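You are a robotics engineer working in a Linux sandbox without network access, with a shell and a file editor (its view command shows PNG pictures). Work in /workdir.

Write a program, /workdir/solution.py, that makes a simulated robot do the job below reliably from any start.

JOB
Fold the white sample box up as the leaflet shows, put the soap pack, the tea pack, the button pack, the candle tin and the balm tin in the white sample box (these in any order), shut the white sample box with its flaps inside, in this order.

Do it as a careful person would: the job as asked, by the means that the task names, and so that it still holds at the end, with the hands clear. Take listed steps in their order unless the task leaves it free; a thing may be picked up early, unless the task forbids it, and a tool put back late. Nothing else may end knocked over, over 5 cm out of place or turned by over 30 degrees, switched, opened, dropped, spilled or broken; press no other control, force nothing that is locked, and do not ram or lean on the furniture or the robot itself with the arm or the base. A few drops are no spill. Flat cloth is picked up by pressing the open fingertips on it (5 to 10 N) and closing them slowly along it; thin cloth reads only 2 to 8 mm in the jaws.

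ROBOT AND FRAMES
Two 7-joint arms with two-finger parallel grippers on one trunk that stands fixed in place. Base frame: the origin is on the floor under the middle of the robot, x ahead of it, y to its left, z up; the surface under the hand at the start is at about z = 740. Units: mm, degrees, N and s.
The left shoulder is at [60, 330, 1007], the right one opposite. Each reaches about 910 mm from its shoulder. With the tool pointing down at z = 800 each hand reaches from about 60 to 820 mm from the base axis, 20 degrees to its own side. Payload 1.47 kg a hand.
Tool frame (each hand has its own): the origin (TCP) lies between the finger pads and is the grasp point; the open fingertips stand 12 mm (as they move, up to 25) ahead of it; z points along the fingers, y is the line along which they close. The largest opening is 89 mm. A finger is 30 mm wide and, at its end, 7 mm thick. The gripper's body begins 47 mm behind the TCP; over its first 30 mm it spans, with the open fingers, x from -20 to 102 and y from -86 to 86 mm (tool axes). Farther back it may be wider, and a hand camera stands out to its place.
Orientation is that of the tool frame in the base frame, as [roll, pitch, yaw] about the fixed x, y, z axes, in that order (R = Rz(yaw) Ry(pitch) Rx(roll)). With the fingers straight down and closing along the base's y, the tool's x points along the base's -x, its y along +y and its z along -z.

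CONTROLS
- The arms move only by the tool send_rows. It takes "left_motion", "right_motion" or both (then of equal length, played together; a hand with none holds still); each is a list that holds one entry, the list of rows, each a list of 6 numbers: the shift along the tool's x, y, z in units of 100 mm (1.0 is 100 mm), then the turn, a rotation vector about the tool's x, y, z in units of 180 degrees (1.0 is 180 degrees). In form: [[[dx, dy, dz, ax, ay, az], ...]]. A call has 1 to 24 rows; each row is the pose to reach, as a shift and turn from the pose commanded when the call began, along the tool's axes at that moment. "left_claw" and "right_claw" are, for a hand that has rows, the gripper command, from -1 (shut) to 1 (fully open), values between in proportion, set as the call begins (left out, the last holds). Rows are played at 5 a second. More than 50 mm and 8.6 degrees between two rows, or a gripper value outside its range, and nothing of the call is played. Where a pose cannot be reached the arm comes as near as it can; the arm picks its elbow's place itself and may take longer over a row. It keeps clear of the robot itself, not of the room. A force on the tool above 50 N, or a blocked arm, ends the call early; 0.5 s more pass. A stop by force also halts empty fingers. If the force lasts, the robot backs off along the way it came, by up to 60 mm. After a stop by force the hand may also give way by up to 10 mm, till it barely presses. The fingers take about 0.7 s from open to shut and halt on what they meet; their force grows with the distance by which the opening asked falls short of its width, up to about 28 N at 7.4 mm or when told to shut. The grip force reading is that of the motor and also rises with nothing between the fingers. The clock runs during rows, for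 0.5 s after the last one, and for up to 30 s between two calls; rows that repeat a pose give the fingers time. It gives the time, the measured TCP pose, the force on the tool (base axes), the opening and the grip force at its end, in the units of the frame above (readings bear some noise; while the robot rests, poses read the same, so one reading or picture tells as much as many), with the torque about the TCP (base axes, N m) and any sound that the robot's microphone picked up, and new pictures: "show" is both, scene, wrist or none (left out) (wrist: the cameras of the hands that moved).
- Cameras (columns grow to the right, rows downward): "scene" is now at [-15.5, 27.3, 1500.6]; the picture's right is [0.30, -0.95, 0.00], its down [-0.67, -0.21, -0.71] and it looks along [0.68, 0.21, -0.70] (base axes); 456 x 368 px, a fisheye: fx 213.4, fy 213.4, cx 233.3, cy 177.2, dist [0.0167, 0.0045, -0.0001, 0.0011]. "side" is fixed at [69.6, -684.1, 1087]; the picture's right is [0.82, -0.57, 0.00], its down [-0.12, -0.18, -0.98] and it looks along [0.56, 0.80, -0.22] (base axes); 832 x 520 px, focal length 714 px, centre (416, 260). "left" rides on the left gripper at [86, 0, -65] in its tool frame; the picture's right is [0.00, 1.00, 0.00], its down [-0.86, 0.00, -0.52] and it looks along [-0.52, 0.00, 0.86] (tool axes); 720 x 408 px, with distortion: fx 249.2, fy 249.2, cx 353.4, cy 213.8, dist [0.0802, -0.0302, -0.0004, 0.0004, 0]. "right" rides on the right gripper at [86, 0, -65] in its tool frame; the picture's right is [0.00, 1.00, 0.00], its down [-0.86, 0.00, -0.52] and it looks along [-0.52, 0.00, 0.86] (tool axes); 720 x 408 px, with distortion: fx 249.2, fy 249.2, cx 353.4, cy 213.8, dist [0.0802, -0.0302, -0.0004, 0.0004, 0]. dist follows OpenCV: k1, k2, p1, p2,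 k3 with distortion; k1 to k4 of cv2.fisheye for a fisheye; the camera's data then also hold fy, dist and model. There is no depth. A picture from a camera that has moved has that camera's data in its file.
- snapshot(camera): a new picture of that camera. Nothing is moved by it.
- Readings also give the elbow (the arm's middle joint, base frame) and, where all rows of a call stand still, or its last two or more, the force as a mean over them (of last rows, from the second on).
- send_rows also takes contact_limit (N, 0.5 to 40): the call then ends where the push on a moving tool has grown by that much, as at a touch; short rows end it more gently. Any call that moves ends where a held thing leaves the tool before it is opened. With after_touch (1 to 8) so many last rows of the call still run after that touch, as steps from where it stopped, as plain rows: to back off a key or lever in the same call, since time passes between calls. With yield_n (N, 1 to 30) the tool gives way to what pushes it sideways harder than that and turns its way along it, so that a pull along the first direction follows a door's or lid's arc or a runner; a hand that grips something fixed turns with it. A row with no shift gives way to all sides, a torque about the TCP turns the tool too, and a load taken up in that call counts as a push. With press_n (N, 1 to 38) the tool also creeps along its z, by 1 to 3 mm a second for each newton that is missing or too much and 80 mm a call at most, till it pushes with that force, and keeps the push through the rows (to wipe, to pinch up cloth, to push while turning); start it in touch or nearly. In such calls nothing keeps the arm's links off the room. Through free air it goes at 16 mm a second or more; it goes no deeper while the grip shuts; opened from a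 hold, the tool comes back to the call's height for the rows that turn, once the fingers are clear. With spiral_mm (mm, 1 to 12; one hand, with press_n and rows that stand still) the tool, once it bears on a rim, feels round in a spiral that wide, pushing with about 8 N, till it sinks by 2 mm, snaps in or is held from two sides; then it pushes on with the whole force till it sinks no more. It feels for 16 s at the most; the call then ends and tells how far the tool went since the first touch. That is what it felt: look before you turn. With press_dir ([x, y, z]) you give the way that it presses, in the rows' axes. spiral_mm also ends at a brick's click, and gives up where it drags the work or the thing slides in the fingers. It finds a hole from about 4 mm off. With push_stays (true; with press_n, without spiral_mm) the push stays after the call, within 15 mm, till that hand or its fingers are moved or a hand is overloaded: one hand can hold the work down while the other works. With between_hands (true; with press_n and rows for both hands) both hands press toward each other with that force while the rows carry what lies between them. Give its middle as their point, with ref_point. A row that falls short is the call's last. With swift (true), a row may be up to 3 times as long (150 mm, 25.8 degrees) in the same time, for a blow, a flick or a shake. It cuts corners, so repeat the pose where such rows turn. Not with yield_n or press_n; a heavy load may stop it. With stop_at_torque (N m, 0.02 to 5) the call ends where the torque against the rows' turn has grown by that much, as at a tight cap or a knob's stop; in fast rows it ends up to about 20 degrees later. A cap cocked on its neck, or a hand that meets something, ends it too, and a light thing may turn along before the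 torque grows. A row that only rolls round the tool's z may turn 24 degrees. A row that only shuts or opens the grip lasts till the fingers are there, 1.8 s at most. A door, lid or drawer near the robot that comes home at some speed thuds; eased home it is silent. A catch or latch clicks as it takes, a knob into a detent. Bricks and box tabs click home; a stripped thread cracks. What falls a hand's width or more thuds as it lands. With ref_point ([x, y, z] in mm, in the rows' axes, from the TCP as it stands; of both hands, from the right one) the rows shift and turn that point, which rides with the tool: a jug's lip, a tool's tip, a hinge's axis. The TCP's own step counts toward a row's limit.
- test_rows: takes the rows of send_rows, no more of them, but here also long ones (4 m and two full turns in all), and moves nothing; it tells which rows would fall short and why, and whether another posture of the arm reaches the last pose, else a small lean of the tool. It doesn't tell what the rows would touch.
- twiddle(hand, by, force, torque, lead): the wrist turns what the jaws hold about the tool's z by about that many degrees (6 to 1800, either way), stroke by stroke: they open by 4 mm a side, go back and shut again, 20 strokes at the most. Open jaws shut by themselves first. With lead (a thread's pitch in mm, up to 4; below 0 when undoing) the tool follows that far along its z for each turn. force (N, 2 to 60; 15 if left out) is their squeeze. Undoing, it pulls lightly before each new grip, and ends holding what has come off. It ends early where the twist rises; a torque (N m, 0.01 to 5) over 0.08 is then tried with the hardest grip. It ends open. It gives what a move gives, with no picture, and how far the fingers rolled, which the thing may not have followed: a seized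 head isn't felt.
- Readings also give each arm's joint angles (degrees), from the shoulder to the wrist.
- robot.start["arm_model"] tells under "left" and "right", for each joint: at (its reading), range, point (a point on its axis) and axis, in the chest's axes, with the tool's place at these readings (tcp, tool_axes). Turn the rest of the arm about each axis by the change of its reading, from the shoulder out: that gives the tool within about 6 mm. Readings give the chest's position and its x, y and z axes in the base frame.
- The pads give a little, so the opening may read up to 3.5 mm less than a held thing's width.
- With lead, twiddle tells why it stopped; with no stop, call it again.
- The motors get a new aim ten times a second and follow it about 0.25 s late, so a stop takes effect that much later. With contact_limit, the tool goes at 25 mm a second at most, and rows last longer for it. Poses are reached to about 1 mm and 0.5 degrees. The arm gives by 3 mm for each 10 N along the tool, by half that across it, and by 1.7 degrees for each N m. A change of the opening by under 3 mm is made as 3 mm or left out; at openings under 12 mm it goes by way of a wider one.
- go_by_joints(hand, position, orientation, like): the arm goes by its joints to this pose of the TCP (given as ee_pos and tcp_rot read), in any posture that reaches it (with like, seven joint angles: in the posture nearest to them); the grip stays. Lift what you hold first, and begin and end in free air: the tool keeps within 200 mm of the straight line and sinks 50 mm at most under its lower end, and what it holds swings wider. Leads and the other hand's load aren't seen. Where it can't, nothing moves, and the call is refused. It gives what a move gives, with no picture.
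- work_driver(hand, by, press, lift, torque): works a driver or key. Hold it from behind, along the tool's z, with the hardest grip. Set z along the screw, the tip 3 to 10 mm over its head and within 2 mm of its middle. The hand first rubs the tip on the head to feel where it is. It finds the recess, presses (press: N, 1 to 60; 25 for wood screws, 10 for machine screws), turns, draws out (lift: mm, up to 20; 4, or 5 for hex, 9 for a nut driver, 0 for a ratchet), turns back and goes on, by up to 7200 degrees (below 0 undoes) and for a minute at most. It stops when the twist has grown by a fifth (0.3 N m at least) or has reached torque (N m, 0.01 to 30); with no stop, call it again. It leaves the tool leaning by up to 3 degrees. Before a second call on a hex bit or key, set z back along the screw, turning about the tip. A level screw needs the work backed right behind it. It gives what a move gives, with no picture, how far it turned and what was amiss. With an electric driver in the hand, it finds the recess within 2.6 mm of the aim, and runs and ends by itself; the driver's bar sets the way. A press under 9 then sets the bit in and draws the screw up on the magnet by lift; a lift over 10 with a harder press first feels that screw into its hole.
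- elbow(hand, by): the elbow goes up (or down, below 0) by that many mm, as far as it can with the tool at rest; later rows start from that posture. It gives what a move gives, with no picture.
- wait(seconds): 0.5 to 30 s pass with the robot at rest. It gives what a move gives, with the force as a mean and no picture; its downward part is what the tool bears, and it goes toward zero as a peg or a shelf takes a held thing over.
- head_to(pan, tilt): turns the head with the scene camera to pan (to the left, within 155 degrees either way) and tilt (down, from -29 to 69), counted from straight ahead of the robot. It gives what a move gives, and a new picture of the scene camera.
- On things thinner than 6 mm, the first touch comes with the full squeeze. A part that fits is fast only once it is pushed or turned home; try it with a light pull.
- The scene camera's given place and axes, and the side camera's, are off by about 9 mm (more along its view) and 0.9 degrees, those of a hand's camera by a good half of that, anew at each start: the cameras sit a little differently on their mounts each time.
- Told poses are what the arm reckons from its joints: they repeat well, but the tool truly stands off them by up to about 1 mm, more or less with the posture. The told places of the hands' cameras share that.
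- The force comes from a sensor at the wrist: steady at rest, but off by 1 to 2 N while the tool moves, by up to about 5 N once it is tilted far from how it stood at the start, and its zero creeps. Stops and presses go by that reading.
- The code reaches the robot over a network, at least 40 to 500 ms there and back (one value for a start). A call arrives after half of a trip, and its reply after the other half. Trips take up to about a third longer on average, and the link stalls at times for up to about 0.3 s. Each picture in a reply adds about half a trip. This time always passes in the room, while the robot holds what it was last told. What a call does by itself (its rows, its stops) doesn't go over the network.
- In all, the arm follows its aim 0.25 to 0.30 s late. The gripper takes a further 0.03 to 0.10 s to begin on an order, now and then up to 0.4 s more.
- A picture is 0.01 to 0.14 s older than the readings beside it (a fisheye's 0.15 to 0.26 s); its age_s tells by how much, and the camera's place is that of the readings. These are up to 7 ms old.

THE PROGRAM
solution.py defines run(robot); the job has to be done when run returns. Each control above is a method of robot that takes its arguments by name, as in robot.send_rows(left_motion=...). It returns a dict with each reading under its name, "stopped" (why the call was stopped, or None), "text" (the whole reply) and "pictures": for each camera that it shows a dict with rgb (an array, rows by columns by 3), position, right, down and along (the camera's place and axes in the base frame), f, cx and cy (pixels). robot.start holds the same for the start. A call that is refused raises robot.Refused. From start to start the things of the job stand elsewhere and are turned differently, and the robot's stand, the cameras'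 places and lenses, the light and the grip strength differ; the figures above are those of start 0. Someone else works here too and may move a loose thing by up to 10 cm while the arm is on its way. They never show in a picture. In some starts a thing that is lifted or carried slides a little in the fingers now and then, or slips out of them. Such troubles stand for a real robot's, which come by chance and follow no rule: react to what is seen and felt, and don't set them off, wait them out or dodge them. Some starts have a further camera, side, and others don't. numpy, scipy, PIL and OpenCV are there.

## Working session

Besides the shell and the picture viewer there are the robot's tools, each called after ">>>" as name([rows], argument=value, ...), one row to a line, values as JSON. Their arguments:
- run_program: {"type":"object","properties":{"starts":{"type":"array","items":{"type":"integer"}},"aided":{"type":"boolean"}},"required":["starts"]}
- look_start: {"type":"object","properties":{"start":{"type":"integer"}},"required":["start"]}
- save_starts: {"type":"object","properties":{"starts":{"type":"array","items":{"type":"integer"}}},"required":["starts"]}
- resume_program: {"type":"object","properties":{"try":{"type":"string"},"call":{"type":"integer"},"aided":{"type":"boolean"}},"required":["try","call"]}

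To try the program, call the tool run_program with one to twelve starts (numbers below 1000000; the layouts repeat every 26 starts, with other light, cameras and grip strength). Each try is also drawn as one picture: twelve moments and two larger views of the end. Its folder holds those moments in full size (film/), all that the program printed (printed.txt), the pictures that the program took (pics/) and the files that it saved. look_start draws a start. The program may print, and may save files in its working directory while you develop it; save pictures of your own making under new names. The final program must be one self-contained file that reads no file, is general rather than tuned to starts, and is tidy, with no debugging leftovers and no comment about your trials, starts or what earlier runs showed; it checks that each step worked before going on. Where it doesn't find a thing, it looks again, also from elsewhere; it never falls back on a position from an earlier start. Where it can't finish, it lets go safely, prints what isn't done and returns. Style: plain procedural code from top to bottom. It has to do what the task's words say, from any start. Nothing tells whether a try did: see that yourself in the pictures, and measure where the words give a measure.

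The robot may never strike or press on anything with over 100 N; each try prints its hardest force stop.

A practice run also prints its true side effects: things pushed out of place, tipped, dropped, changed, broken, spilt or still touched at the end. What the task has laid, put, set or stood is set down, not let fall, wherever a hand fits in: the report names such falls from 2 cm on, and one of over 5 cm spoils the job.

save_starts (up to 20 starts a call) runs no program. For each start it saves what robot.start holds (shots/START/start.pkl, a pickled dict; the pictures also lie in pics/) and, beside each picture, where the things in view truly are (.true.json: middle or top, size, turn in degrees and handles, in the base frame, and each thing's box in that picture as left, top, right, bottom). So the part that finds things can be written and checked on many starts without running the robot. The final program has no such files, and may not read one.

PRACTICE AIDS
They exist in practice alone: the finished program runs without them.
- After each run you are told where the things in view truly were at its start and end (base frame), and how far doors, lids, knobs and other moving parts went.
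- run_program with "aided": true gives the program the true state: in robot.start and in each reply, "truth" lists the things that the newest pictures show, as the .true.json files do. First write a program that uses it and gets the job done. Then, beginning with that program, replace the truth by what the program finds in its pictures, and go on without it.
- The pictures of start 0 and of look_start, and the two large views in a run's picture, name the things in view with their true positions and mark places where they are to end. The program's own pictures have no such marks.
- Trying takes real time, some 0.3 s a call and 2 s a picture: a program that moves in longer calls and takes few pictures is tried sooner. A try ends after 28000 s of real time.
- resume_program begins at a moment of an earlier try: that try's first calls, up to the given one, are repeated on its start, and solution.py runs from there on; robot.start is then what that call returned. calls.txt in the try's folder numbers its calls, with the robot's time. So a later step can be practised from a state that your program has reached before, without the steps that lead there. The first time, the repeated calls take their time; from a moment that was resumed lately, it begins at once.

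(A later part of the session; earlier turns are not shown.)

>>> run_program(starts=[70,79,71,61,76], aided=true)

```text
start 70: the program ran to its end; ended at 933 s after 498 calls; force stops 0; side effects: none; picture: runs/087_start70/film.png
truly, at the start (base frame, mm): white sample box middle [491.0, 38.0, 741.0], turned -40.0 degrees; soap pack middle [433.0, -183.0, 749.0], turned -141.0 degrees; white sample box inside top [492.0, 39.0, 743.0], turned -40.0 degrees; tea pack middle [479.0, -310.0, 749.0], turned -139.0 degrees; button pack middle [763.0, -80.0, 748.0], turned -161.0 degrees; candle tin middle [593.0, -217.0, 749.0], turned 36.0 degrees; balm tin middle [681.0, -173.0, 749.0], turned 55.0 degrees; white sample box left side middle [404.0, 111.0, 741.0], turned to -0.0 degrees (shut 90.0, open 0.0); white sample box left back ear middle [470.0, 189.0, 741.0], turned to 0.0 degrees (shut 90.0, open 0.0); white sample box back wall middle [557.0, 117.0, 741.0], turned to -0.0 degrees (shut 90.0, open 0.0); white sample box left front ear middle [338.0, 32.0, 741.0], turned to -0.0 degrees (shut 90.0, open 0.0); white sample box left lid wing middle [544.0, 260.0, 741.0], turned to 0.0 degrees (shut 90.0, open 0.0); white sample box front wall middle [424.0, -41.0, 741.0], turned to -0.0 degrees (shut 90.0, open 0.0); white sample box right front ear middle [511.0, -113.0, 741.0], turned to -0.0 degrees (shut 90.0, open 0.0); white sample box lid middle [620.0, 192.0, 741.0], turned to 0.0 degrees (shut 90.0, open 0.0); white sample box wall top middle [405.0, -64.0, 741.0], turned to -0.0 degrees (shut 90.0, open 0.0)
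truly, at the end (base frame, mm): white sample box middle [468.0, -139.0, 741.0], turned 1.0 degrees; soap pack middle [415.0, -162.0, 752.0], turned 90.0 degrees; white sample box inside top [468.0, -137.0, 743.0], turned 1.0 degrees; tea pack middle [521.0, -159.0, 752.0], turned 91.0 degrees; button pack middle [465.0, -162.0, 751.0], turned -179.0 degrees; candle tin middle [436.0, -103.0, 752.0], turned 20.0 degrees; balm tin middle [502.0, -100.0, 752.0], turned 40.0 degrees; white sample box wall top middle [470.0, -212.0, 795.0], turned to 88.6 degrees (shut 90.0, open 0.0); white sample box lid flap middle [470.0, -204.0, 779.0], turned to 89.4 degrees (shut 90.0, open 0.0); white sample box right front ear middle [527.0, -211.0, 768.0], turned to 89.6 degrees (shut 90.0, open 0.0); white sample box front wall middle [470.0, -216.0, 768.0], turned to 89.5 degrees (shut 90.0, open 0.0); white sample box inner wall middle [470.0, -208.0, 769.0], turned to 90.6 degrees (shut 90.0, open 0.0); white sample box lid middle [468.0, -131.0, 798.0], turned to 89.9 degrees (shut 90.0, open 0.0); white sample box left front ear middle [412.0, -213.0, 768.0], turned to 89.6 degrees (shut 90.0, open 0.0); white sample box right lid wing middle [551.0, -134.0, 778.0], turned to 88.4 degrees (shut 90.0, open 0.0); white sample box right side middle [555.0, -137.0, 768.0], turned to 89.4 degrees (shut 90.0, open 0.0)
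truly, parts that move: white sample box left side turns from 90 (shut) to 0 (open) degrees: -0 at the start, -0 to 146.7 on the way, 89.1 at the end; white sample box left back ear turns from 90 (shut) to 0 (open) degrees: 0 at the start, -27.9 to 152.8 on the way, 90 at the end; white sample box back wall turns from 90 (shut) to 0 (open) degrees: -0 at the start, -0.4 to 90.5 on the way, 87.4 at the end; white sample box left front ear turns from 90 (shut) to 0 (open) degrees: -0 at the start, -27.9 to 151.3 on the way, 89.6 at the end; white sample box left lid wing turns from 90 (shut) to 0 (open) degrees: 0 at the start, 0 to 147.1 on the way, 87.9 at the end; white sample box front wall turns from 90 (shut) to 0 (open) degrees: -0 at the start, -0 to 89.9 on the way, 89.5 at the end; white sample box right front ear turns from 90 (shut) to 0 (open) degrees: -0 at the start, -31.3 to 151 on the way, 89.6 at the end; white sample box lid turns from 90 (shut) to 0 (open) degrees: 0 at the start, -0.4 to 91.3 on the way, 89.9 at the end
The box is folded, packed and shut. @498

start 79: the program ran to its end; ended at 1086 s after 503 calls; force stops 0; side effects: none; picture: runs/087_start79/film.png
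truly, at the start (base frame, mm): white sample box middle [481.0, 86.0, 741.0], turned 37.0 degrees; soap pack middle [500.0, -311.0, 749.0], turned 89.0 degrees; white sample box inside top [480.0, 87.0, 743.0], turned 37.0 degrees; tea pack middle [569.0, -201.0, 749.0], turned 1.0 degrees; button pack middle [488.0, -161.0, 748.0], turned 42.0 degrees; candle tin middle [693.0, -176.0, 749.0], turned -100.0 degrees; balm tin middle [339.0, -158.0, 749.0], turned -31.0 degrees; white sample box left side middle [391.0, 18.0, 741.0], turned to -0.0 degrees (shut 90.0, open 0.0); white sample box front wall middle [544.0, 4.0, 741.0], turned to -0.0 degrees (shut 90.0, open 0.0); white sample box back wall middle [418.0, 168.0, 741.0], turned to -0.0 degrees (shut 90.0, open 0.0); white sample box left front ear middle [453.0, -64.0, 741.0], turned to -0.0 degrees (shut 90.0, open 0.0); white sample box wall top middle [562.0, -20.0, 741.0], turned to -0.0 degrees (shut 90.0, open 0.0); white sample box left back ear middle [329.0, 99.0, 741.0], turned to 0.0 degrees (shut 90.0, open 0.0); white sample box right side middle [571.0, 155.0, 741.0], turned to -0.0 degrees (shut 90.0, open 0.0); white sample box inner wall middle [579.0, -43.0, 741.0], turned to -0.0 degrees (shut 90.0, open 0.0); white sample box right front ear middle [633.0, 73.0, 741.0], turned to -0.0 degrees (shut 90.0, open 0.0)
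truly, at the end (base frame, mm): white sample box middle [468.0, -136.0, 741.0], turned 0.0 degrees; soap pack middle [412.0, -160.0, 752.0], turned 90.0 degrees; white sample box inside top [468.0, -134.0, 743.0], turned 0.0 degrees; tea pack middle [519.0, -158.0, 752.0], turned -90.0 degrees; button pack middle [465.0, -159.0, 751.0], turned -1.0 degrees; candle tin middle [432.0, -99.0, 752.0], turned -125.0 degrees; balm tin middle [499.0, -99.0, 752.0], turned -73.0 degrees; white sample box wall top middle [468.0, -210.0, 795.0], turned to 90.1 degrees (shut 90.0, open 0.0); white sample box right front ear middle [525.0, -209.0, 768.0], turned to 89.6 degrees (shut 90.0, open 0.0); white sample box lid flap middle [468.0, -201.0, 776.0], turned to 88.4 degrees (shut 90.0, open 0.0); white sample box front wall middle [468.0, -213.0, 768.0], turned to 89.5 degrees (shut 90.0, open 0.0); white sample box inner wall middle [468.0, -206.0, 768.0], turned to 89.2 degrees (shut 90.0, open 0.0); white sample box lid middle [468.0, -129.0, 796.0], turned to 91.1 degrees (shut 90.0, open 0.0); white sample box left front ear middle [410.0, -209.0, 768.0], turned to 89.6 degrees (shut 90.0, open 0.0); white sample box right lid wing middle [550.0, -133.0, 776.0], turned to 90.2 degrees (shut 90.0, open 0.0); white sample box right side middle [554.0, -136.0, 768.0], turned to 89.6 degrees (shut 90.0, open 0.0)
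truly, parts that move: white sample box left side turns from 90 (shut) to 0 (open) degrees: -0 at the start, -0 to 146.8 on the way, 89.5 at the end; white sample box front wall turns from 90 (shut) to 0 (open) degrees: -0 at the start, -0 to 89.9 on the way, 89.5 at the end; white sample box back wall turns from 90 (shut) to 0 (open) degrees: -0 at the start, -0.2 to 90.5 on the way, 87.5 at the end; white sample box left front ear turns from 90 (shut) to 0 (open) degrees: -0 at the start, -27.9 to 151.9 on the way, 89.6 at the end; white sample box wall top turns from 90 (shut) to 0 (open) degrees: -0 at the start, -0 to 97 on the way, 90.1 at the end; white sample box left back ear turns from 90 (shut) to 0 (open) degrees: 0 at the start, -27.9 to 152.6 on the way, 90 at the end; white sample box right side turns from 90 (shut) to 0 (open) degrees: -0 at the start, -0 to 148.7 on the way, 89.6 at the end; white sample box inner wall turns from 90 (shut) to 0 (open) degrees: -0 at the start, -0 to 109.1 on the way, 89.2 at the end
The box is folded, packed and shut. @503

start 71: the program ran to its end; ended at 958 s after 507 calls; force stops 0; side effects: none; picture: runs/087_start71/film.png
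truly, at the start (base frame, mm): white sample box middle [512.0, 206.0, 741.0], turned 79.0 degrees; soap pack middle [614.0, -21.0, 749.0], turned 106.0 degrees; white sample box inside top [510.0, 206.0, 743.0], turned 79.0 degrees; tea pack middle [721.0, -146.0, 749.0], turned -15.0 degrees; button pack middle [856.0, -34.0, 748.0], turned -15.0 degrees; candle tin middle [710.0, 9.0, 749.0], turned -138.0 degrees; balm tin middle [511.0, -23.0, 749.0], turned -115.0 degrees; white sample box back wall middle [410.0, 226.0, 741.0], turned to -0.0 degrees (shut 90.0, open 0.0); white sample box left back ear middle [389.0, 115.0, 741.0], turned to 0.0 degrees (shut 90.0, open 0.0); white sample box lid middle [314.0, 245.0, 741.0], turned to -0.0 degrees (shut 90.0, open 0.0); white sample box left side middle [490.0, 95.0, 741.0], turned to -0.0 degrees (shut 90.0, open 0.0); white sample box left lid wing middle [291.0, 146.0, 741.0], turned to 0.0 degrees (shut 90.0, open 0.0); white sample box right back ear middle [433.0, 337.0, 741.0], turned to 0.0 degrees (shut 90.0, open 0.0); white sample box right side middle [534.0, 317.0, 741.0], turned to -0.0 degrees (shut 90.0, open 0.0); white sample box right lid wing middle [331.0, 346.0, 741.0], turned to 0.0 degrees (shut 90.0, open 0.0); white sample box front wall middle [613.0, 186.0, 741.0], turned to -0.0 degrees (shut 90.0, open 0.0)
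truly, at the end (base frame, mm): white sample box middle [469.0, -140.0, 741.0], turned 1.0 degrees; soap pack middle [415.0, -164.0, 752.0], turned 91.0 degrees; white sample box inside top [469.0, -138.0, 743.0], turned 1.0 degrees; tea pack middle [522.0, -160.0, 752.0], turned -88.0 degrees; button pack middle [467.0, -163.0, 751.0], turned 1.0 degrees; candle tin middle [434.0, -105.0, 752.0], turned -173.0 degrees; balm tin middle [501.0, -102.0, 752.0], turned -152.0 degrees; white sample box wall top middle [471.0, -213.0, 795.0], turned to 89.6 degrees (shut 90.0, open 0.0); white sample box lid flap middle [471.0, -205.0, 776.0], turned to 88.3 degrees (shut 90.0, open 0.0); white sample box right front ear middle [528.0, -212.0, 768.0], turned to 89.6 degrees (shut 90.0, open 0.0); white sample box front wall middle [471.0, -216.0, 768.0], turned to 89.5 degrees (shut 90.0, open 0.0); white sample box inner wall middle [471.0, -209.0, 768.0], turned to 89.6 degrees (shut 90.0, open 0.0); white sample box lid middle [469.0, -132.0, 796.0], turned to 91.2 degrees (shut 90.0, open 0.0); white sample box left front ear middle [414.0, -214.0, 768.0], turned to 89.6 degrees (shut 90.0, open 0.0); white sample box right lid wing middle [551.0, -134.0, 776.0], turned to 90.6 degrees (shut 90.0, open 0.0); white sample box right side middle [556.0, -137.0, 768.0], turned to 89.7 degrees (shut 90.0, open 0.0)
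truly, parts that move: white sample box back wall turns from 90 (shut) to 0 (open) degrees: -0 at the start, -0.2 to 90.5 on the way, 87.5 at the end; white sample box left back ear turns from 90 (shut) to 0 (open) degrees: 0 at the start, -29.2 to 151.6 on the way, 89.9 at the end; white sample box lid turns from 90 (shut) to 0 (open) degrees: -0 at the start, -0.4 to 92.3 on the way, 91.2 at the end; white sample box left side turns from 90 (shut) to 0 (open) degrees: -0 at the start, -0 to 147.2 on the way, 89.2 at the end; white sample box left lid wing turns from 90 (shut) to 0 (open) degrees: 0 at the start, 0 to 148.2 on the way, 88.1 at the end; white sample box right back ear turns from 90 (shut) to 0 (open) degrees: 0 at the start, -44.6 to 153.1 on the way, 89.9 at the end; white sample box right side turns from 90 (shut) to 0 (open) degrees: -0 at the start, -0 to 151 on the way, 89.7 at the end; white sample box right lid wing turns from 90 (shut) to 0 (open) degrees: 0 at the start, 0 to 152.3 on the way, 90.6 at the end
STOP @252 stopped in row 3 (right hand): the held thing left the tool; the commanded pose is now the measured one @252
The box is folded, packed and shut. @507

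start 61: the program ran to its end; ended at 987 s after 523 calls; force stops 0; side effects: none; picture: runs/087_start61/film.png
truly, at the start (base frame, mm): white sample box middle [518.0, 163.0, 741.0], turned 64.0 degrees; soap pack middle [719.0, -222.0, 749.0], turned 110.0 degrees; white sample box inside top [516.0, 164.0, 743.0], turned 64.0 degrees; tea pack middle [461.0, -155.0, 749.0], turned 119.0 degrees; button pack middle [798.0, -128.0, 748.0], turned 56.0 degrees; candle tin middle [672.0, -130.0, 749.0], turned -166.0 degrees; balm tin middle [550.0, -227.0, 749.0], turned 48.0 degrees; white sample box left back ear middle [376.0, 106.0, 741.0], turned to 0.0 degrees (shut 90.0, open 0.0); white sample box left lid wing middle [289.0, 160.0, 741.0], turned to 0.0 degrees (shut 90.0, open 0.0); white sample box back wall middle [425.0, 208.0, 741.0], turned to -0.0 degrees (shut 90.0, open 0.0); white sample box left side middle [468.0, 61.0, 741.0], turned to -0.0 degrees (shut 90.0, open 0.0); white sample box lid middle [337.0, 250.0, 741.0], turned to 0.0 degrees (shut 90.0, open 0.0); white sample box left front ear middle [561.0, 16.0, 741.0], turned to -0.0 degrees (shut 90.0, open 0.0); white sample box lid flap middle [252.0, 291.0, 741.0], turned to 0.0 degrees (shut 90.0, open 0.0); white sample box right back ear middle [475.0, 309.0, 741.0], turned to 0.0 degrees (shut 90.0, open 0.0); white sample box right lid wing middle [378.0, 344.0, 741.0], turned to 0.0 degrees (shut 90.0, open 0.0)
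truly, at the end (base frame, mm): white sample box middle [469.0, -138.0, 741.0], turned 1.0 degrees; soap pack middle [414.0, -163.0, 752.0], turned 90.0 degrees; white sample box inside top [469.0, -136.0, 743.0], turned 1.0 degrees; tea pack middle [522.0, -161.0, 752.0], turned 90.0 degrees; button pack middle [463.0, -162.0, 751.0], turned 1.0 degrees; candle tin middle [432.0, -102.0, 752.0], turned 170.0 degrees; balm tin middle [500.0, -101.0, 752.0], turned 27.0 degrees; white sample box wall top middle [470.0, -212.0, 794.0], turned to 91.6 degrees (shut 90.0, open 0.0); white sample box lid flap middle [470.0, -203.0, 777.0], turned to 88.8 degrees (shut 90.0, open 0.0); white sample box right front ear middle [527.0, -211.0, 768.0], turned to 89.6 degrees (shut 90.0, open 0.0); white sample box front wall middle [470.0, -215.0, 768.0], turned to 89.5 degrees (shut 90.0, open 0.0); white sample box inner wall middle [470.0, -208.0, 768.0], turned to 87.6 degrees (shut 90.0, open 0.0); white sample box lid middle [469.0, -131.0, 797.0], turned to 90.6 degrees (shut 90.0, open 0.0); white sample box left front ear middle [412.0, -212.0, 768.0], turned to 89.6 degrees (shut 90.0, open 0.0); white sample box right lid wing middle [551.0, -134.0, 777.0], turned to 88.8 degrees (shut 90.0, open 0.0); white sample box right side middle [556.0, -137.0, 768.0], turned to 89.5 degrees (shut 90.0, open 0.0)
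truly, parts that move: white sample box left back ear turns from 90 (shut) to 0 (open) degrees: 0 at the start, -33 to 152.5 on the way, 90 at the end; white sample box left lid wing turns from 90 (shut) to 0 (open) degrees: 0 at the start, 0 to 148.9 on the way, 88.3 at the end; white sample box back wall turns from 90 (shut) to 0 (open) degrees: -0 at the start, -0.2 to 90.5 on the way, 87.5 at the end; white sample box left side turns from 90 (shut) to 0 (open) degrees: -0 at the start, -0 to 148 on the way, 89.6 at the end; white sample box lid turns from 90 (shut) to 0 (open) degrees: 0 at the start, -0.4 to 92.2 on the way, 90.6 at the end; white sample box left front ear turns from 90 (shut) to 0 (open) degrees: -0 at the start, -33 to 149.9 on the way, 89.6 at the end; white sample box lid flap turns from 90 (shut) to 0 (open) degrees: 0 at the start, -0.1 to 142.8 on the way, 88.8 at the end; white sample box right back ear turns from 90 (shut) to 0 (open) degrees: 0 at the start, -27.9 to 153.9 on the way, 90 at the end
The box is folded, packed and shut. @523

start 76: the program ran to its end; ended at 1101 s after 551 calls; force stops 0; side effects: none; picture: runs/087_start76/film.png
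truly, at the start (base frame, mm): white sample box middle [506.0, 137.0, 741.0], turned 87.0 degrees; soap pack middle [679.0, -45.0, 749.0], turned 53.0 degrees; white sample box inside top [504.0, 138.0, 743.0], turned 87.0 degrees; tea pack middle [696.0, -135.0, 749.0], turned 176.0 degrees; button pack middle [558.0, -48.0, 748.0], turned 172.0 degrees; candle tin middle [718.0, -206.0, 749.0], turned 18.0 degrees; balm tin middle [768.0, 165.0, 749.0], turned -88.0 degrees; white sample box right back ear middle [410.0, 256.0, 741.0], turned to 0.0 degrees (shut 90.0, open 0.0); white sample box back wall middle [403.0, 143.0, 741.0], turned to -0.0 degrees (shut 90.0, open 0.0); white sample box right side middle [512.0, 250.0, 741.0], turned to -0.0 degrees (shut 90.0, open 0.0); white sample box right lid wing middle [307.0, 251.0, 741.0], turned to 0.0 degrees (shut 90.0, open 0.0); white sample box lid middle [305.0, 149.0, 741.0], turned to -0.0 degrees (shut 90.0, open 0.0); cap rail middle [694.0, -705.0, 749.0], turned -179.0 degrees; white sample box left back ear middle [397.0, 30.0, 741.0], turned to 0.0 degrees (shut 90.0, open 0.0); cap rail middle [694.0, -767.0, 749.0], turned -180.0 degrees; white sample box left lid wing middle [296.0, 47.0, 741.0], turned to 0.0 degrees (shut 90.0, open 0.0)
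truly, at the end (base frame, mm): white sample box middle [469.0, -137.0, 741.0], turned 1.0 degrees; soap pack middle [415.0, -159.0, 752.0], turned -89.0 degrees; white sample box inside top [469.0, -135.0, 743.0], turned 1.0 degrees; tea pack middle [524.0, -158.0, 752.0], turned 91.0 degrees; button pack middle [467.0, -158.0, 751.0], turned -179.0 degrees; candle tin middle [437.0, -99.0, 752.0], turned -9.0 degrees; balm tin middle [502.0, -98.0, 752.0], turned -118.0 degrees; white sample box wall top middle [470.0, -211.0, 795.0], turned to 89.1 degrees (shut 90.0, open 0.0); white sample box right front ear middle [527.0, -210.0, 768.0], turned to 89.6 degrees (shut 90.0, open 0.0); white sample box lid flap middle [470.0, -202.0, 775.0], turned to 88.3 degrees (shut 90.0, open 0.0); white sample box front wall middle [470.0, -214.0, 768.0], turned to 89.5 degrees (shut 90.0, open 0.0); white sample box inner wall middle [470.0, -207.0, 768.0], turned to 90.2 degrees (shut 90.0, open 0.0); white sample box lid middle [469.0, -130.0, 796.0], turned to 91.3 degrees (shut 90.0, open 0.0); white sample box left front ear middle [413.0, -211.0, 768.0], turned to 89.6 degrees (shut 90.0, open 0.0); white sample box right lid wing middle [552.0, -133.0, 776.0], turned to 89.2 degrees (shut 90.0, open 0.0); white sample box right side middle [556.0, -136.0, 768.0], turned to 89.5 degrees (shut 90.0, open 0.0)
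truly, parts that move: white sample box right back ear turns from 90 (shut) to 0 (open) degrees: 0 at the start, -27.9 to 152.3 on the way, 90 at the end; white sample box back wall turns from 90 (shut) to 0 (open) degrees: -0 at the start, -0.2 to 90.5 on the way, 87.5 at the end; white sample box right side turns from 90 (shut) to 0 (open) degrees: -0 at the start, -0 to 146.7 on the way, 89.5 at the end; white sample box right lid wing turns from 90 (shut) to 0 (open) degrees: 0 at the start, 0 to 149.9 on the way, 89.2 at the end; white sample box lid turns from 90 (shut) to 0 (open) degrees: -0 at the start, -0.4 to 91.9 on the way, 91.3 at the end; white sample box left back ear turns from 90 (shut) to 0 (open) degrees: 0 at the start, -27.9 to 152.3 on the way, 90 at the end; white sample box left lid wing turns from 90 (shut) to 0 (open) degrees: 0 at the start, 0 to 148.2 on the way, 88.1 at the end; white sample box right front ear turns from 90 (shut) to 0 (open) degrees: -0 at the start, -27.9 to 151.2 on the way, 89.6 at the end
Trouble: the right hand cannot get where it has to @69
The box is folded, packed and shut. @551
```

```bash
cd /workdir/runs; for s in 70 79 61; do echo "#### $s"; sed -n '/== pack/,/== shut/p' 087_start$s/log.txt | grep -v '^box' | cut -c1-130; done; echo "### 71"; sed -n '/== fold_front/,/== tray_to/p' 087_start71/log.txt | cut -c1-170; echo "### 76"; sed -n '/== clear_the/,/== bring/p' 087_start76/log.txt | cut -c1-260 | tail -22;  sed -n '/== fold_front/,/== raise_back/p' 087_start76/log.txt | cut -c1-170
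```

```text
#### 70
== pack @357 t=692 cpu 13
candle [ 568.4 -399.    -4.1] 0.97 err [ 1.4  1.  -0. ] right -93 0 45 @364
held 44.9 -0.36
  way [ 488.6 -337.2] [ 408.8 -275.4] 30
  set down 4.72 [-0.1 -0.4  1.4]
  set down 7.49 [ 0.5 -0.4  1.2]
candle [435.4 -99.1   8.1] 0.77 err [ 0.4  3.9 -0. ] @378
balm t [ 687.2 -399.4    3. ] 0.76 err [ 1.2  0.6 -0. ] right -94 0 45 @382
held 44.9 0.24
  way [ 621.  -336.1] [ 554.7 -272.8] 8
  set down 5.27 [ 0.4 -0.6  0.9]
  set down 7.95 [ 0.4 -0.7  0.7]
balm t [502.5 -96.8   2.8] 0.68 err [ 1.5  4.2 -0. ] @396
soap p [ 398.9 -400.5  185.9] 1.00 err [ 0.9  0.5 -0.1] right 6 0 40 @400
held 40.0 -0.33
  way [ 406.8 -338.1] [ 414.8 -275.7] 30
  set down 4.79 [ 0.2 -0.4  1.5]
  set down 7.97 [ 0.4 -0.5  1.4]
soap p [ 433.9 -161.9   91.6] 0.72 err [0.9 1.1 0.6] @414
tea pa [ 481.3 -308.5   40.7] 0.86 err [ 2.3  1.5 -0.3] right 38 0 44 @418
held 43.1 0.54
  way [ 492.9 -291. ] [ 504.4 -273.4] 8
  set down 5.41 [ 0.8 -0.7  0.8]
  set down 8.51 [ 0.7 -0.7  0.8]
tea pa [ 503.2 -160.    89.4] 0.69 err [ 0.2 -1.  -1.6] @432
button [ 691.3 -300.6  182.1] 0.83 err [2.3 1.4 0.1] right 1 0 36 @444
held 35.6 -0.01
  way [ 579.8 -287.3] [ 468.3 -273.9] 8
  set down 5.02 [ 0.8 -0.6  1.4]
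  set down 7.64 [ 0.6 -0.8  1.7]
button [ 465.3 -162.1  180.1] 0.52 err [ 0.3 -1.1 -0.9] @458
candle [ 436.1 -100.6   -9.9] 0.50 err [ 0.1  2.4 -0. ] @460
balm t [503.9 -95.2   2.8] 0.55 err [ 1.9  4.8 -0. ] @462
soap p [ 416.3 -161.5   90. ] 0.52 err [ 1.3  0.5 -0. ] @464
tea pa [ 522.2 -158.9   87.5] 0.66 err [ 1.2 -0.9 -3.5] @466
button [ 465.4 -162.6    1.1] 0.53 err [ 0.4 -1.6  0.1] @468
== shut @468 t=862 cpu 17
#### 79
== pack @362 t=808 cpu 14
candle [ 566.7 -399.2    0.7] 0.99 err [-0.3  0.8 -0. ] right -91 0 45 @369
held 44.8 -0.16
  way [ 498.6 -335.3] [ 430.6 -271.5] 30
  set down 4.4 [-1.1 -0.3  0.2]
  set down 7.7 [-2.  -0.2  0.9]
candle [430.9 -95.8   4.8] 0.82 err [-0.1  3.2 -0. ] @383
balm t [ 687.7 -399.9   11.3] 0.78 err [-0.3  0.1  0. ] right -86 0 45 @387
held 44.8 -0.16
  way [ 557.2 -335.7] [ 426.7 -271.5] 30
  set down 4.7 [-2.   0.3  1.2]
  set down 7.83 [-1.1  0.4 -0.1]
balm t [497.7 -95.5  -8.7] 0.75 err [-0.3  3.5  0. ] @401
soap p [ 499.8 -311.    89.5] 1.00 err [-0.2 -0.   0.5] right -91 0 40 @405
held 39.9 0.47
  way [ 465.1 -291.5] [ 430.4 -272. ] 8
  set down 5.44 [-1.8 -0.2  0.3]
  set down 8.84 [-1.4  0.4 -0.9]
soap p [ 428.4 -158.8   90.3] 0.74 err [-0.6  1.2  0.3] @419
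tea pa [ 398.4 -399.4  155.5] 0.99 err [ 1.4 -0.4  0.5] right -24 0 44 @423
held 43.0 -0.16
  way [ 450.6 -335.4] [ 502.8 -271.4] 8
  set down 4.82 [-1.4 -0.3  1.2]
  set down 7.7 [-1.6 -0.1  0.2]
tea pa [ 501.7 -159.1   86.3] 0.61 err [-0.3 -1.1 -3.7] @437
button [ 688.4 -300.6   21.6] 0.91 err [ 0.4  0.4 -0.4] right 25 0 36 @449
held 35.7 0.29
  way [ 575.8 -286.1] [ 463.2 -271.7] 8
  set down 4.32 [-1.1 -0.6  0.8]
  set down 7.47 [-1.3 -0.4  1.3]
button [ 464.7 -159.9   -2.3] 0.68 err [-0.3 -1.9 -1.3] @463
candle [431.  -95.    5.2] 0.55 err [-1.  4. -0.] @465
balm t [497.2 -98.4  17.8] 0.54 err [-0.8  0.6 -0. ] @467
soap p [ 411.3 -159.8   89.6] 0.36 err [-0.7  0.2 -0.4] @469
tea pa [ 518.7 -159.1   86.6] 0.61 err [-0.3 -1.1 -3.4] @471
button [ 464.7 -160.2  179.3] 0.70 err [-0.3 -2.2  0.3] @473
== shut @473 t=1006 cpu 18
#### 61
== pack @366 t=723 cpu 14
candle [ 688.6 -399.9   -0.3] 0.99 err [-1.4  0.1  0. ] right -89 0 45 @373
held 44.7 1.04
  way [ 560.7 -304.8] [ 432.8 -273.7] 8
  set down 5.99 [-0.4  0.1  0. ]
  set down 8.87 [-0.8  0.1  0.9]
candle [430.5 -98.    6.4] 0.78 err [-0.5  3.   0. ] @387
balm t [ 568.  -400.    -6.7] 0.74 err [-1. -0. -0.] right -89 0 45 @391
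held 44.5 -0.06
  way [ 533.2 -337. ] [ 498.3 -274. ] 8
  set down 4.83 [-0.6  0.1 -0.1]
  set down 7.81 [-0.5 -0.2  0.3]
balm t [498.4 -98.    3. ] 0.85 err [-0.6  2.  -0. ] @405
soap p [ 469.7 -399.8   90.8] 1.00 err [-1.3  0.2 -0.2] right -89 0 40 @409
held 0.0 -0.03
soap p [ 454.4 -339.7   90.3] 1.00 err [-0.6  0.3 -0.7] located 1 @419
soap p [ 454.1 -339.9   90.6] 1.00 err [-0.9  0.1 -0.4] right -90 0 40 @423
held 40.3 0.27
  way [ 443. -307.] [ 431.9 -274.1] 8
  set down 5.22 [-0.6 -0.3  0.4]
  set down 8.07 [-0.4 -0.1  0.2]
soap p [ 431.  -162.1   89.8] 0.73 err [-1.   0.9 -0.2] @437
tea pa [ 368.5 -399.    81.5] 1.00 err [-1.5 -0.  -0.5] right -98 0 44 @441
held 43.2 -0.16
  way [ 434.8 -336.2] [ 501.1 -273.5] 8
  set down 5.02 [-0.3 -0.2  0.8]
  set down 8.02 [-0.4 -0.2  0.5]
tea pa [ 499.6 -161.2   87.7] 0.65 err [-0.4 -1.2 -2.3] @455
button [ 691.6 -299.8   42.6] 0.83 err [ 1.6  0.2 -0.4] right 42 0 36 @467
held 35.6 0.19
  way [ 578.3 -286.9] [ 465. -274.] 8
  set down 5.27 [-0.6 -0.1 -0.1]
  set down 7.99 [-0.6 -0.4  0.6]
button [ 460.7 -162.8  179.6] 0.51 err [-1.3 -1.8 -1.4] @481
candle [430.4 -97.9   6. ] 0.57 err [-0.6  3.1  0. ] @483
balm t [498.2 -99.4  33.3] 0.52 err [-0.8  0.6  0. ] @485
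soap p [ 413.4 -161.8   92. ] 0.24 err [0.4 0.2 2. ] @487
soap p [ 409.2 -161.1   87.8] 0.26 err [-3.8  0.9 -2.2] @489
tea pa [ 521.7 -161.6   89.1] 0.55 err [ 0.7 -1.6 -0.9] @491
button [ 460.6 -162.8  180. ] 0.50 err [-1.4 -1.8 -1. ] @493
== shut @493 t=912 cpu 19
### 71
== fold_front @223 t=455 cpu 12
  good 0.32
  touched r [  -0.4 -208.3    0. ] F[-1. -0.  5.] 
  leant r [   0.4 -200.6    0.2] F[ -0. -12.   7.] 
  caught r [   0.4 -200.6    0.2] F[ -0. -12.   7.] l [-0.4 31.4  7.6] F[-2. -2. 29.] 
  edge r [   0.1 -161.9   52.5] F[-2. -5.  5.] l [ 0.2 34.3  7.4] F[-2.  1. 28.] WT=53 IW=17
  plough r [  -0.8 -157.2   41.8] F[ 0. -2.  0.] l [ 0.1 34.3  7.4] F[-2.  1. 28.] FW=12 WT=42 IW=10
  up r [ -0.4 -90.3  88.3] F[ 1. -2.  1.] l [ 0.2 34.3  7.4] F[-2.  1. 28.] FW=60 WT=45
  bent r [ -0.4 -47.   58.8] F[-1. -1.  6.] l [ 0.3 34.3  7.4] F[-2.  1. 28.] FW=79 WT=85 IW=13
  roll 53 r [  0.  -55.7  49.4] F[-0. -1.  2.] FW=82 WT=81 IW=10
  roll 51 r [ -0.  -54.6  41.6] F[ 1. -0.  2.] LS=90 WT=91 IW=12
  roll 46 r [  0.3 -55.5  35.1] F[1. 1. 6.] FW=83 WT=84 IW=32
STOP @252 stopped in row 3 (right hand): the held thing left the tool; the commanded pose is now the measured one
  roll 41 r [  0.2 -57.7  27. ] F[-1.  2.  3.] RF=89 FW=86 WT=82 IW=52
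  roll 31 r [  0.7 -62.8  20.7] F[0. 3. 1.] FW=89 WT=93 IW=59
  roll 23 r [  0.4 -63.7  20.9] F[-1.  7.  2.] WT=96 IW=64
gap 125 @259
  drawn 9.2 r [  0.4 -74.1  10.8] F[ 1. -0.  4.] FW=90 WT=71 IW=110
  pinched 9.2 r [  0.4 -74.1  10.8] F[-1. -0.  3.] 
  >> heard: click, click @270
  top r [  0.4 -72.6  57.5] F[ 0. -1.  0.] 
  pressed 2 r [  1.  -73.9  55.7] F[-1.  2. 30.] WT=91 IW=88
box [461.7  17.    4.7] 1.00 err [-0.3 -1.  -0.3]  @277
== tray_to_the_right @277 t=532 cpu 13
### 76
  set down 4.89 [-0.3 -0.  -0.3]
tea pa [ 703.9 -137.2  175.7] 1.00 err [ 7.9 -2.2 -0.3] right -4 0 44 @54
held 43.2 0.34
  way [ 504.9 -268.6] [ 370 -400] 8
  set down 5.09 [-0.1  0.1  0.6]
balm t [774.9 166.9  -3.7] 0.96 err [6.9 1.9 0. ] right 41 40 45 @65
held 44.7 0.23
  way [732.5 -66.5] [ 690 -300] 8
miss @69 right 468.1 32.3 [ 30.  90.  20.  20. -17.  32.  -7.] ['right hand out of reach, approached as far as the arm can: row 1 (row 1: the arm is stretched; short by 9.0 mm and 0.0 degrees)']
Trouble: the right hand cannot get where it has to
miss @72 right 47.6 0.0 [ 29.  68.  17.  28. -12.  45.  -6.] ['right hand out of reach, approached as far as the arm can: row 11 (row 11: the arm is stretched; short by 10.0 mm and 0.0 degrees)']
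box [505.7 136.9  86.5] 0.96 err [-0.3 -0.1 -0.5]  @80
balm t [777.1 165.6  -7.8] 0.83 err [7.1 2.6 0. ] right 41 50 45 @84
held 44.7 0.1
  way [733.5 -67.2] [ 690 -300] 8
  set down 4.76 [-1.3 -0.1  0.7]
candle [ 463.4 -404.2   -8.9] 1.00 err [-0.6 -0.2 -0. ] @94
balm t [ 677.8 -304.3   -3.1] 1.00 err [-4.2 -4.3 -0. ] @94
soap p [ 680.9 -403.6   22.6] 1.00 err [-3.1 -1.6 -0.4] @94
tea pa [ 361.7 -394.9  148.4] 1.00 err [-1.3  1.1  1.4] @94
button [ 563.9 -395.6  134.9] 1.00 err [-2.1 -1.6 -0.1] @94
== bring_blank @94 t=168 cpu 8
== fold_front @268 t=560 cpu 15
  good 0.43
  touched r [  -0.1 -208.6   -0.2] F[-0. -1.  5.] 
  leant r [   0.2 -201.1   -0.1] F[ -1. -12.   8.] 
  caught r [   0.2 -201.1   -0.1] F[ -1. -12.   8.] l [ 0.5 31.1  7.4] F[-4. -1. 30.] 
  edge r [  -0.4 -163.8   50.9] F[ 0. -4.  2.] l [ 1.  33.3  7.3] F[-4.  1. 30.] FW=8 WT=47 IW=15
  plough r [   0.2 -157.3   41.8] F[-1. -2.  1.] l [ 1.  33.2  7.4] F[-4.  2. 30.] FW=14 WT=40 IW=10
  up r [  0.4 -91.4  87.9] F[ 0. -2.  1.] l [ 1.1 33.2  7.4] F[-4.  1. 30.] FW=64
  bent r [  0.9 -47.3  58.8] F[-2. -2.  8.] l [ 1.1 33.2  7.4] F[-3.  1. 30.] RS=88 LF=90 RF=90 FW=90 WT=73 IW=12
  roll 54 r [  0.2 -55.6  48.1] F[-0. -0.  2.] IW=10
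  roll 50 r [  0.7 -54.3  39.5] F[-1. -1.  3.] LF=92 RF=92 WT=87 IW=12
  roll 46 r [  0.5 -56.2  33.2] F[-0. -0.  5.] RS=90 LF=90 RF=90 FW=89 WT=97 IW=17
  roll 39 r [  0.8 -58.8  27.6] F[-0.  1.  4.] IW=34
  roll 30 r [  0.7 -63.   20.9] F[-0.  2.  3.] IW=53
  roll 22 r [  0.4 -64.7  20. ] F[1. 6. 2.] IW=63
  drawn 9.3 r [  0.  -73.4  11.5] F[1. 0. 3.] LS=89 WT=71 IW=109
  pinched 9.3 r [  0.2 -73.4  11.4] F[ 1. -0.  4.] 
  >> heard: click, click @314
  top r [ -0.3 -72.8  56.6] F[ 1. -0.  1.] 
  pressed 2 r [  0.1 -73.8  55.3] F[-3.  2. 29.] WT=90 IW=89
miss @318 right 4.5 0.0 [-91. -27. 122. 122.  32.  47.  14.] []
box [468.4  17.6  -2.6] 0.95 err [ 0.4 -0.4  0.4]  @321
== tray_to_the_right @321 t=645 cpu 16
box [ 470.1 -125.5    0. ] 0.98 err [ 0.1 -1.5  0. ]  @330
== fold_lid_flaps @330 t=659 cpu 16
  good 0.68
  touched l [-148.4  214.6   -0.1] F[-2.  1.  5.] 
  leant l [-141.   214.4   -0.1] F[-13.  -1.  10.] 
  lifted l [-119.5  216.    36.5] F[-7.  1.  3.] r [ 56.8 214.1   4.7] F[ 2.  3. 29.] 
  good 0.48
  over l [-67.9 214.5  21.1] F[-2. -1.  2.] LW=148
miss @347 right 5.7 0.2 [-116.  -44.  139.   85.   52.   71.    8.] []
box [ 468.1 -128.4   -0.3] 0.99 err [ 0.1 -0.4  0.7] LW=88 @349
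  seen ('wing', -1) [    0. -1839. -5135.]
  good 0.3
  touched r [148.3 215.7  -0.4] F[-1. -1.  4.] 
  leant r [141.  212.9   0. ] F[13.  1.  1.] 
  lifted r [118.4 213.5  37.4] F[ 6. -1.  2.] l [-54.5 213.5   2.7] F[-2.  5. 33.] 
gap 124 @360
  good 0.28
  over r [ 67.8 215.1  20.9] F[ 3. -1.  2.] RW=149
gap 124 @363
box [ 463.1 -129.5   -0.7] 0.97 err [ 0.1 -0.5  0.3] RW=89 @366
  seen ('wing', 1) [    0. -1504. -3973.]
  good 0.3
  touched l [ -0.2 339.7   0. ] F[-1.  0.  4.] 
  leant l [  1.  330.7   0. ] F[ 0. 12.  6.] 
  lifted l [  0.4 306.   37.5] F[0. 5. 2.] r [  2.2 150.5   6.8] F[-6. -1. 31.] 
  good 0.27
  over l [  0.3 261.4  25.1] F[1. 3. 1.] FL=140
miss @384 right 8.1 0.2 [-78. -39. 106. 119.  67.  59.  83.] []
box [ 469.3 -137.2    0.9] 0.98 err [ 2.3 -2.2 -0.1] FL=83 @386
  seen flap [    0. -2704. -7628.]
== raise_back @386 t=790 cpu 17
```

>>> run_program(starts=[82,83,84,85,86,87,88,89,90,91,92,93], aided=true)

```text
start 82: the program ran to its end; ended at 1158 s after 521 calls; force stops 0; side effects: none; picture: runs/088_start82/film.png
truly, at the start (base frame, mm): white sample box middle [613.0, 259.0, 741.0], turned -2.0 degrees; soap pack middle [567.0, -117.0, 749.0], turned -28.0 degrees; white sample box inside top [613.0, 260.0, 743.0], turned -2.0 degrees; tea pack middle [455.0, -173.0, 749.0], turned 81.0 degrees; button pack middle [583.0, -211.0, 748.0], turned -110.0 degrees; candle tin middle [657.0, -116.0, 749.0], turned 23.0 degrees; balm tin middle [656.0, -7.0, 749.0], turned 13.0 degrees; white sample box left front ear middle [497.0, 159.0, 741.0], turned to -0.0 degrees (shut 90.0, open 0.0); white sample box left side middle [500.0, 262.0, 741.0], turned to -0.0 degrees (shut 90.0, open 0.0); white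 sample box wall top middle [609.0, 125.0, 741.0], turned to -0.0 degrees (shut 90.0, open 0.0); white sample box inner wall middle [608.0, 96.0, 741.0], turned to -0.0 degrees (shut 90.0, open 0.0); white sample box front wall middle [610.0, 155.0, 741.0], turned to -0.0 degrees (shut 90.0, open 0.0); white sample box left back ear middle [503.0, 364.0, 741.0], turned to 0.0 degrees (shut 90.0, open 0.0)
truly, at the end (base frame, mm): white sample box middle [472.0, -139.0, 741.0], turned 1.0 degrees; soap pack middle [417.0, -165.0, 752.0], turned -89.0 degrees; white sample box inside top [472.0, -137.0, 743.0], turned 1.0 degrees; tea pack middle [527.0, -161.0, 752.0], turned 91.0 degrees; button pack middle [471.0, -162.0, 751.0], turned -179.0 degrees; candle tin middle [439.0, -104.0, 752.0], turned -5.0 degrees; balm tin middle [503.0, -101.0, 752.0], turned -27.0 degrees; white sample box wall top middle [473.0, -212.0, 794.0], turned to 90.9 degrees (shut 90.0, open 0.0); white sample box lid flap middle [473.0, -204.0, 776.0], turned to 88.4 degrees (shut 90.0, open 0.0); white sample box right front ear middle [531.0, -211.0, 768.0], turned to 89.6 degrees (shut 90.0, open 0.0); white sample box front wall middle [473.0, -215.0, 768.0], turned to 89.5 degrees (shut 90.0, open 0.0); white sample box inner wall middle [473.0, -208.0, 768.0], turned to 88.3 degrees (shut 90.0, open 0.0); white sample box lid middle [472.0, -131.0, 796.0], turned to 91.2 degrees (shut 90.0, open 0.0); white sample box left front ear middle [416.0, -213.0, 768.0], turned to 89.6 degrees (shut 90.0, open 0.0); white sample box right lid wing middle [554.0, -134.0, 776.0], turned to 90.5 degrees (shut 90.0, open 0.0); white sample box right side middle [559.0, -137.0, 768.0],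 turned to 89.5 degrees (shut 90.0, open 0.0)
truly, parts that move: white sample box left front ear turns from 90 (shut) to 0 (open) degrees: -0 at the start, -32.8 to 152.1 on the way, 89.6 at the end; white sample box left side turns from 90 (shut) to 0 (open) degrees: -0 at the start, -0 to 147.9 on the way, 89.3 at the end; white sample box wall top turns from 90 (shut) to 0 (open) degrees: -0 at the start, -0 to 97.4 on the way, 90.9 at the end; white sample box inner wall turns from 90 (shut) to 0 (open) degrees: -0 at the start, -0 to 109.4 on the way, 88.3 at the end; white sample box front wall turns from 90 (shut) to 0 (open) degrees: -0 at the start, -0 to 90 on the way, 89.5 at the end; white sample box left back ear turns from 90 (shut) to 0 (open) degrees: 0 at the start, -32.7 to 152 on the way, 90 at the end; white sample box left lid wing turns from 90 (shut) to 0 (open) degrees: 0 at the start, 0 to 146.5 on the way, 88 at the end; white sample box back wall turns from 90 (shut) to 0 (open) degrees: -0 at the start, -0.2 to 90.5 on the way, 87.5 at the end
STOP @243 stopped in row 3 (right hand): the held thing left the tool; the commanded pose is now the measured one @243
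STOP @246 stopped in row 3 (right hand): the held thing left the tool; the commanded pose is now the measured one @246
The box is folded, packed and shut. @521

start 83: the program ran to its end; ended at 1134 s after 561 calls; force stops 0; side effects: none; picture: runs/088_start83/film.png
truly, at the start (base frame, mm): white sample box middle [531.0, 154.0, 741.0], turned 108.0 degrees; soap pack middle [646.0, -57.0, 749.0], turned -172.0 degrees; white sample box inside top [530.0, 153.0, 743.0], turned 108.0 degrees; tea pack middle [596.0, -143.0, 749.0], turned 158.0 degrees; button pack middle [511.0, -82.0, 748.0], turned -158.0 degrees; candle tin middle [501.0, -165.0, 749.0], turned -128.0 degrees; balm tin middle [681.0, -164.0, 749.0], turned 131.0 degrees; white sample box back wall middle [433.0, 121.0, 741.0], turned to -0.0 degrees (shut 90.0, open 0.0); white sample box right back ear middle [398.0, 229.0, 741.0], turned to 0.0 degrees (shut 90.0, open 0.0); white sample box lid middle [340.0, 91.0, 741.0], turned to 0.0 degrees (shut 90.0, open 0.0); white sample box left back ear middle [470.0, 14.0, 741.0], turned to 0.0 degrees (shut 90.0, open 0.0); white sample box right side middle [496.0, 261.0, 741.0], turned to -0.0 degrees (shut 90.0, open 0.0); white sample box right lid wing middle [305.0, 187.0, 741.0], turned to 0.0 degrees (shut 90.0, open 0.0); white sample box left side middle [567.0, 46.0, 741.0], turned to -0.0 degrees (shut 90.0, open 0.0); white sample box left lid wing middle [369.0, -7.0, 741.0], turned to 0.0 degrees (shut 90.0, open 0.0); white sample box front wall middle [629.0, 186.0, 741.0], turned to -0.0 degrees (shut 90.0, open 0.0)
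truly, at the end (base frame, mm): white sample box middle [466.0, -138.0, 741.0], turned 1.0 degrees; soap pack middle [412.0, -161.0, 752.0], turned 90.0 degrees; white sample box inside top [466.0, -136.0, 743.0], turned 1.0 degrees; tea pack middle [519.0, -158.0, 752.0], turned 90.0 degrees; button pack middle [461.0, -160.0, 751.0], turned -179.0 degrees; candle tin middle [431.0, -101.0, 752.0], turned -156.0 degrees; balm tin middle [497.0, -99.0, 752.0], turned 114.0 degrees; white sample box wall top middle [467.0, -211.0, 794.0], turned to 91.3 degrees (shut 90.0, open 0.0); white sample box right front ear middle [524.0, -211.0, 768.0], turned to 89.6 degrees (shut 90.0, open 0.0); white sample box lid flap middle [467.0, -203.0, 775.0], turned to 88.1 degrees (shut 90.0, open 0.0); white sample box front wall middle [467.0, -215.0, 768.0], turned to 89.5 degrees (shut 90.0, open 0.0); white sample box inner wall middle [467.0, -207.0, 768.0], turned to 88.0 degrees (shut 90.0, open 0.0); white sample box lid middle [466.0, -131.0, 796.0], turned to 91.5 degrees (shut 90.0, open 0.0); white sample box left front ear middle [410.0, -212.0, 768.0], turned to 89.6 degrees (shut 90.0, open 0.0); white sample box right lid wing middle [549.0, -133.0, 776.0], turned to 89.2 degrees (shut 90.0, open 0.0); white sample box right side middle [553.0, -137.0, 768.0], turned to 89.5 degrees (shut 90.0, open 0.0)
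truly, parts that move: white sample box back wall turns from 90 (shut) to 0 (open) degrees: -0 at the start, -0.2 to 90.5 on the way, 87.5 at the end; white sample box right back ear turns from 90 (shut) to 0 (open) degrees: 0 at the start, -32.3 to 151.8 on the way, 89.9 at the end; white sample box lid turns from 90 (shut) to 0 (open) degrees: 0 at the start, -0.4 to 92.1 on the way, 91.5 at the end; white sample box left back ear turns from 90 (shut) to 0 (open) degrees: 0 at the start, -31.6 to 153.8 on the way, 89.9 at the end; white sample box right side turns from 90 (shut) to 0 (open) degrees: -0 at the start, -0 to 147.9 on the way, 89.5 at the end; white sample box right lid wing turns from 90 (shut) to 0 (open) degrees: 0 at the start, 0 to 149.8 on the way, 89.2 at the end; white sample box left side turns from 90 (shut) to 0 (open) degrees: -0 at the start, -0 to 147.7 on the way, 89.5 at the end; white sample box left lid wing turns from 90 (shut) to 0 (open) degrees: 0 at the start, 0 to 149 on the way, 88.5 at the end
The box is folded, packed and shut. @561

start 84: the program ran to its end; ended at 1046 s after 527 calls; force stops 0; side effects: none; picture: runs/088_start84/film.png
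truly, at the start (base frame, mm): white sample box middle [603.0, 156.0, 741.0], turned -3.0 degrees; soap pack middle [458.0, -56.0, 749.0], turned -125.0 degrees; white sample box inside top [603.0, 157.0, 743.0], turned -3.0 degrees; tea pack middle [448.0, -176.0, 749.0], turned 64.0 degrees; button pack middle [740.0, -81.0, 748.0], turned -57.0 degrees; candle tin middle [592.0, -233.0, 749.0], turned 3.0 degrees; balm tin middle [584.0, -97.0, 749.0], turned -87.0 degrees; white sample box left side middle [490.0, 163.0, 741.0], turned to -0.0 degrees (shut 90.0, open 0.0); white sample box left back ear middle [497.0, 265.0, 741.0], turned to 0.0 degrees (shut 90.0, open 0.0); white sample box left front ear middle [484.0, 60.0, 741.0], turned to -0.0 degrees (shut 90.0, open 0.0); white sample box back wall middle [610.0, 259.0, 741.0], turned to -0.0 degrees (shut 90.0, open 0.0); white sample box left lid wing middle [514.0, 366.0, 741.0], turned to 0.0 degrees (shut 90.0, open 0.0); white sample box front wall middle [597.0, 53.0, 741.0], turned to -0.0 degrees (shut 90.0, open 0.0); white sample box wall top middle [595.0, 23.0, 741.0], turned to -0.0 degrees (shut 90.0, open 0.0); white sample box inner wall middle [593.0, -7.0, 741.0], turned to -0.0 degrees (shut 90.0, open 0.0); white sample box lid middle [616.0, 357.0, 741.0], turned to 0.0 degrees (shut 90.0, open 0.0)
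truly, at the end (base frame, mm): white sample box middle [469.0, -139.0, 741.0], turned 1.0 degrees; soap pack middle [413.0, -162.0, 752.0], turned 90.0 degrees; white sample box inside top [469.0, -137.0, 743.0], turned 1.0 degrees; tea pack middle [522.0, -161.0, 752.0], turned -90.0 degrees; button pack middle [464.0, -161.0, 751.0], turned 1.0 degrees; candle tin middle [436.0, -103.0, 752.0], turned -21.0 degrees; balm tin middle [502.0, -101.0, 752.0], turned -111.0 degrees; white sample box wall top middle [470.0, -212.0, 795.0], turned to 89.2 degrees (shut 90.0, open 0.0); white sample box lid flap middle [470.0, -204.0, 780.0], turned to 89.6 degrees (shut 90.0, open 0.0); white sample box right front ear middle [528.0, -211.0, 768.0], turned to 89.6 degrees (shut 90.0, open 0.0); white sample box front wall middle [470.0, -216.0, 768.0], turned to 89.5 degrees (shut 90.0, open 0.0); white sample box inner wall middle [470.0, -209.0, 768.0], turned to 90.1 degrees (shut 90.0, open 0.0); white sample box lid middle [469.0, -131.0, 798.0], turned to 89.7 degrees (shut 90.0, open 0.0); white sample box left front ear middle [413.0, -213.0, 768.0], turned to 89.6 degrees (shut 90.0, open 0.0); white sample box right lid wing middle [551.0, -135.0, 778.0], turned to 90.7 degrees (shut 90.0, open 0.0); white sample box right side middle [556.0, -138.0, 768.0], turned to 89.5 degrees (shut 90.0, open 0.0)
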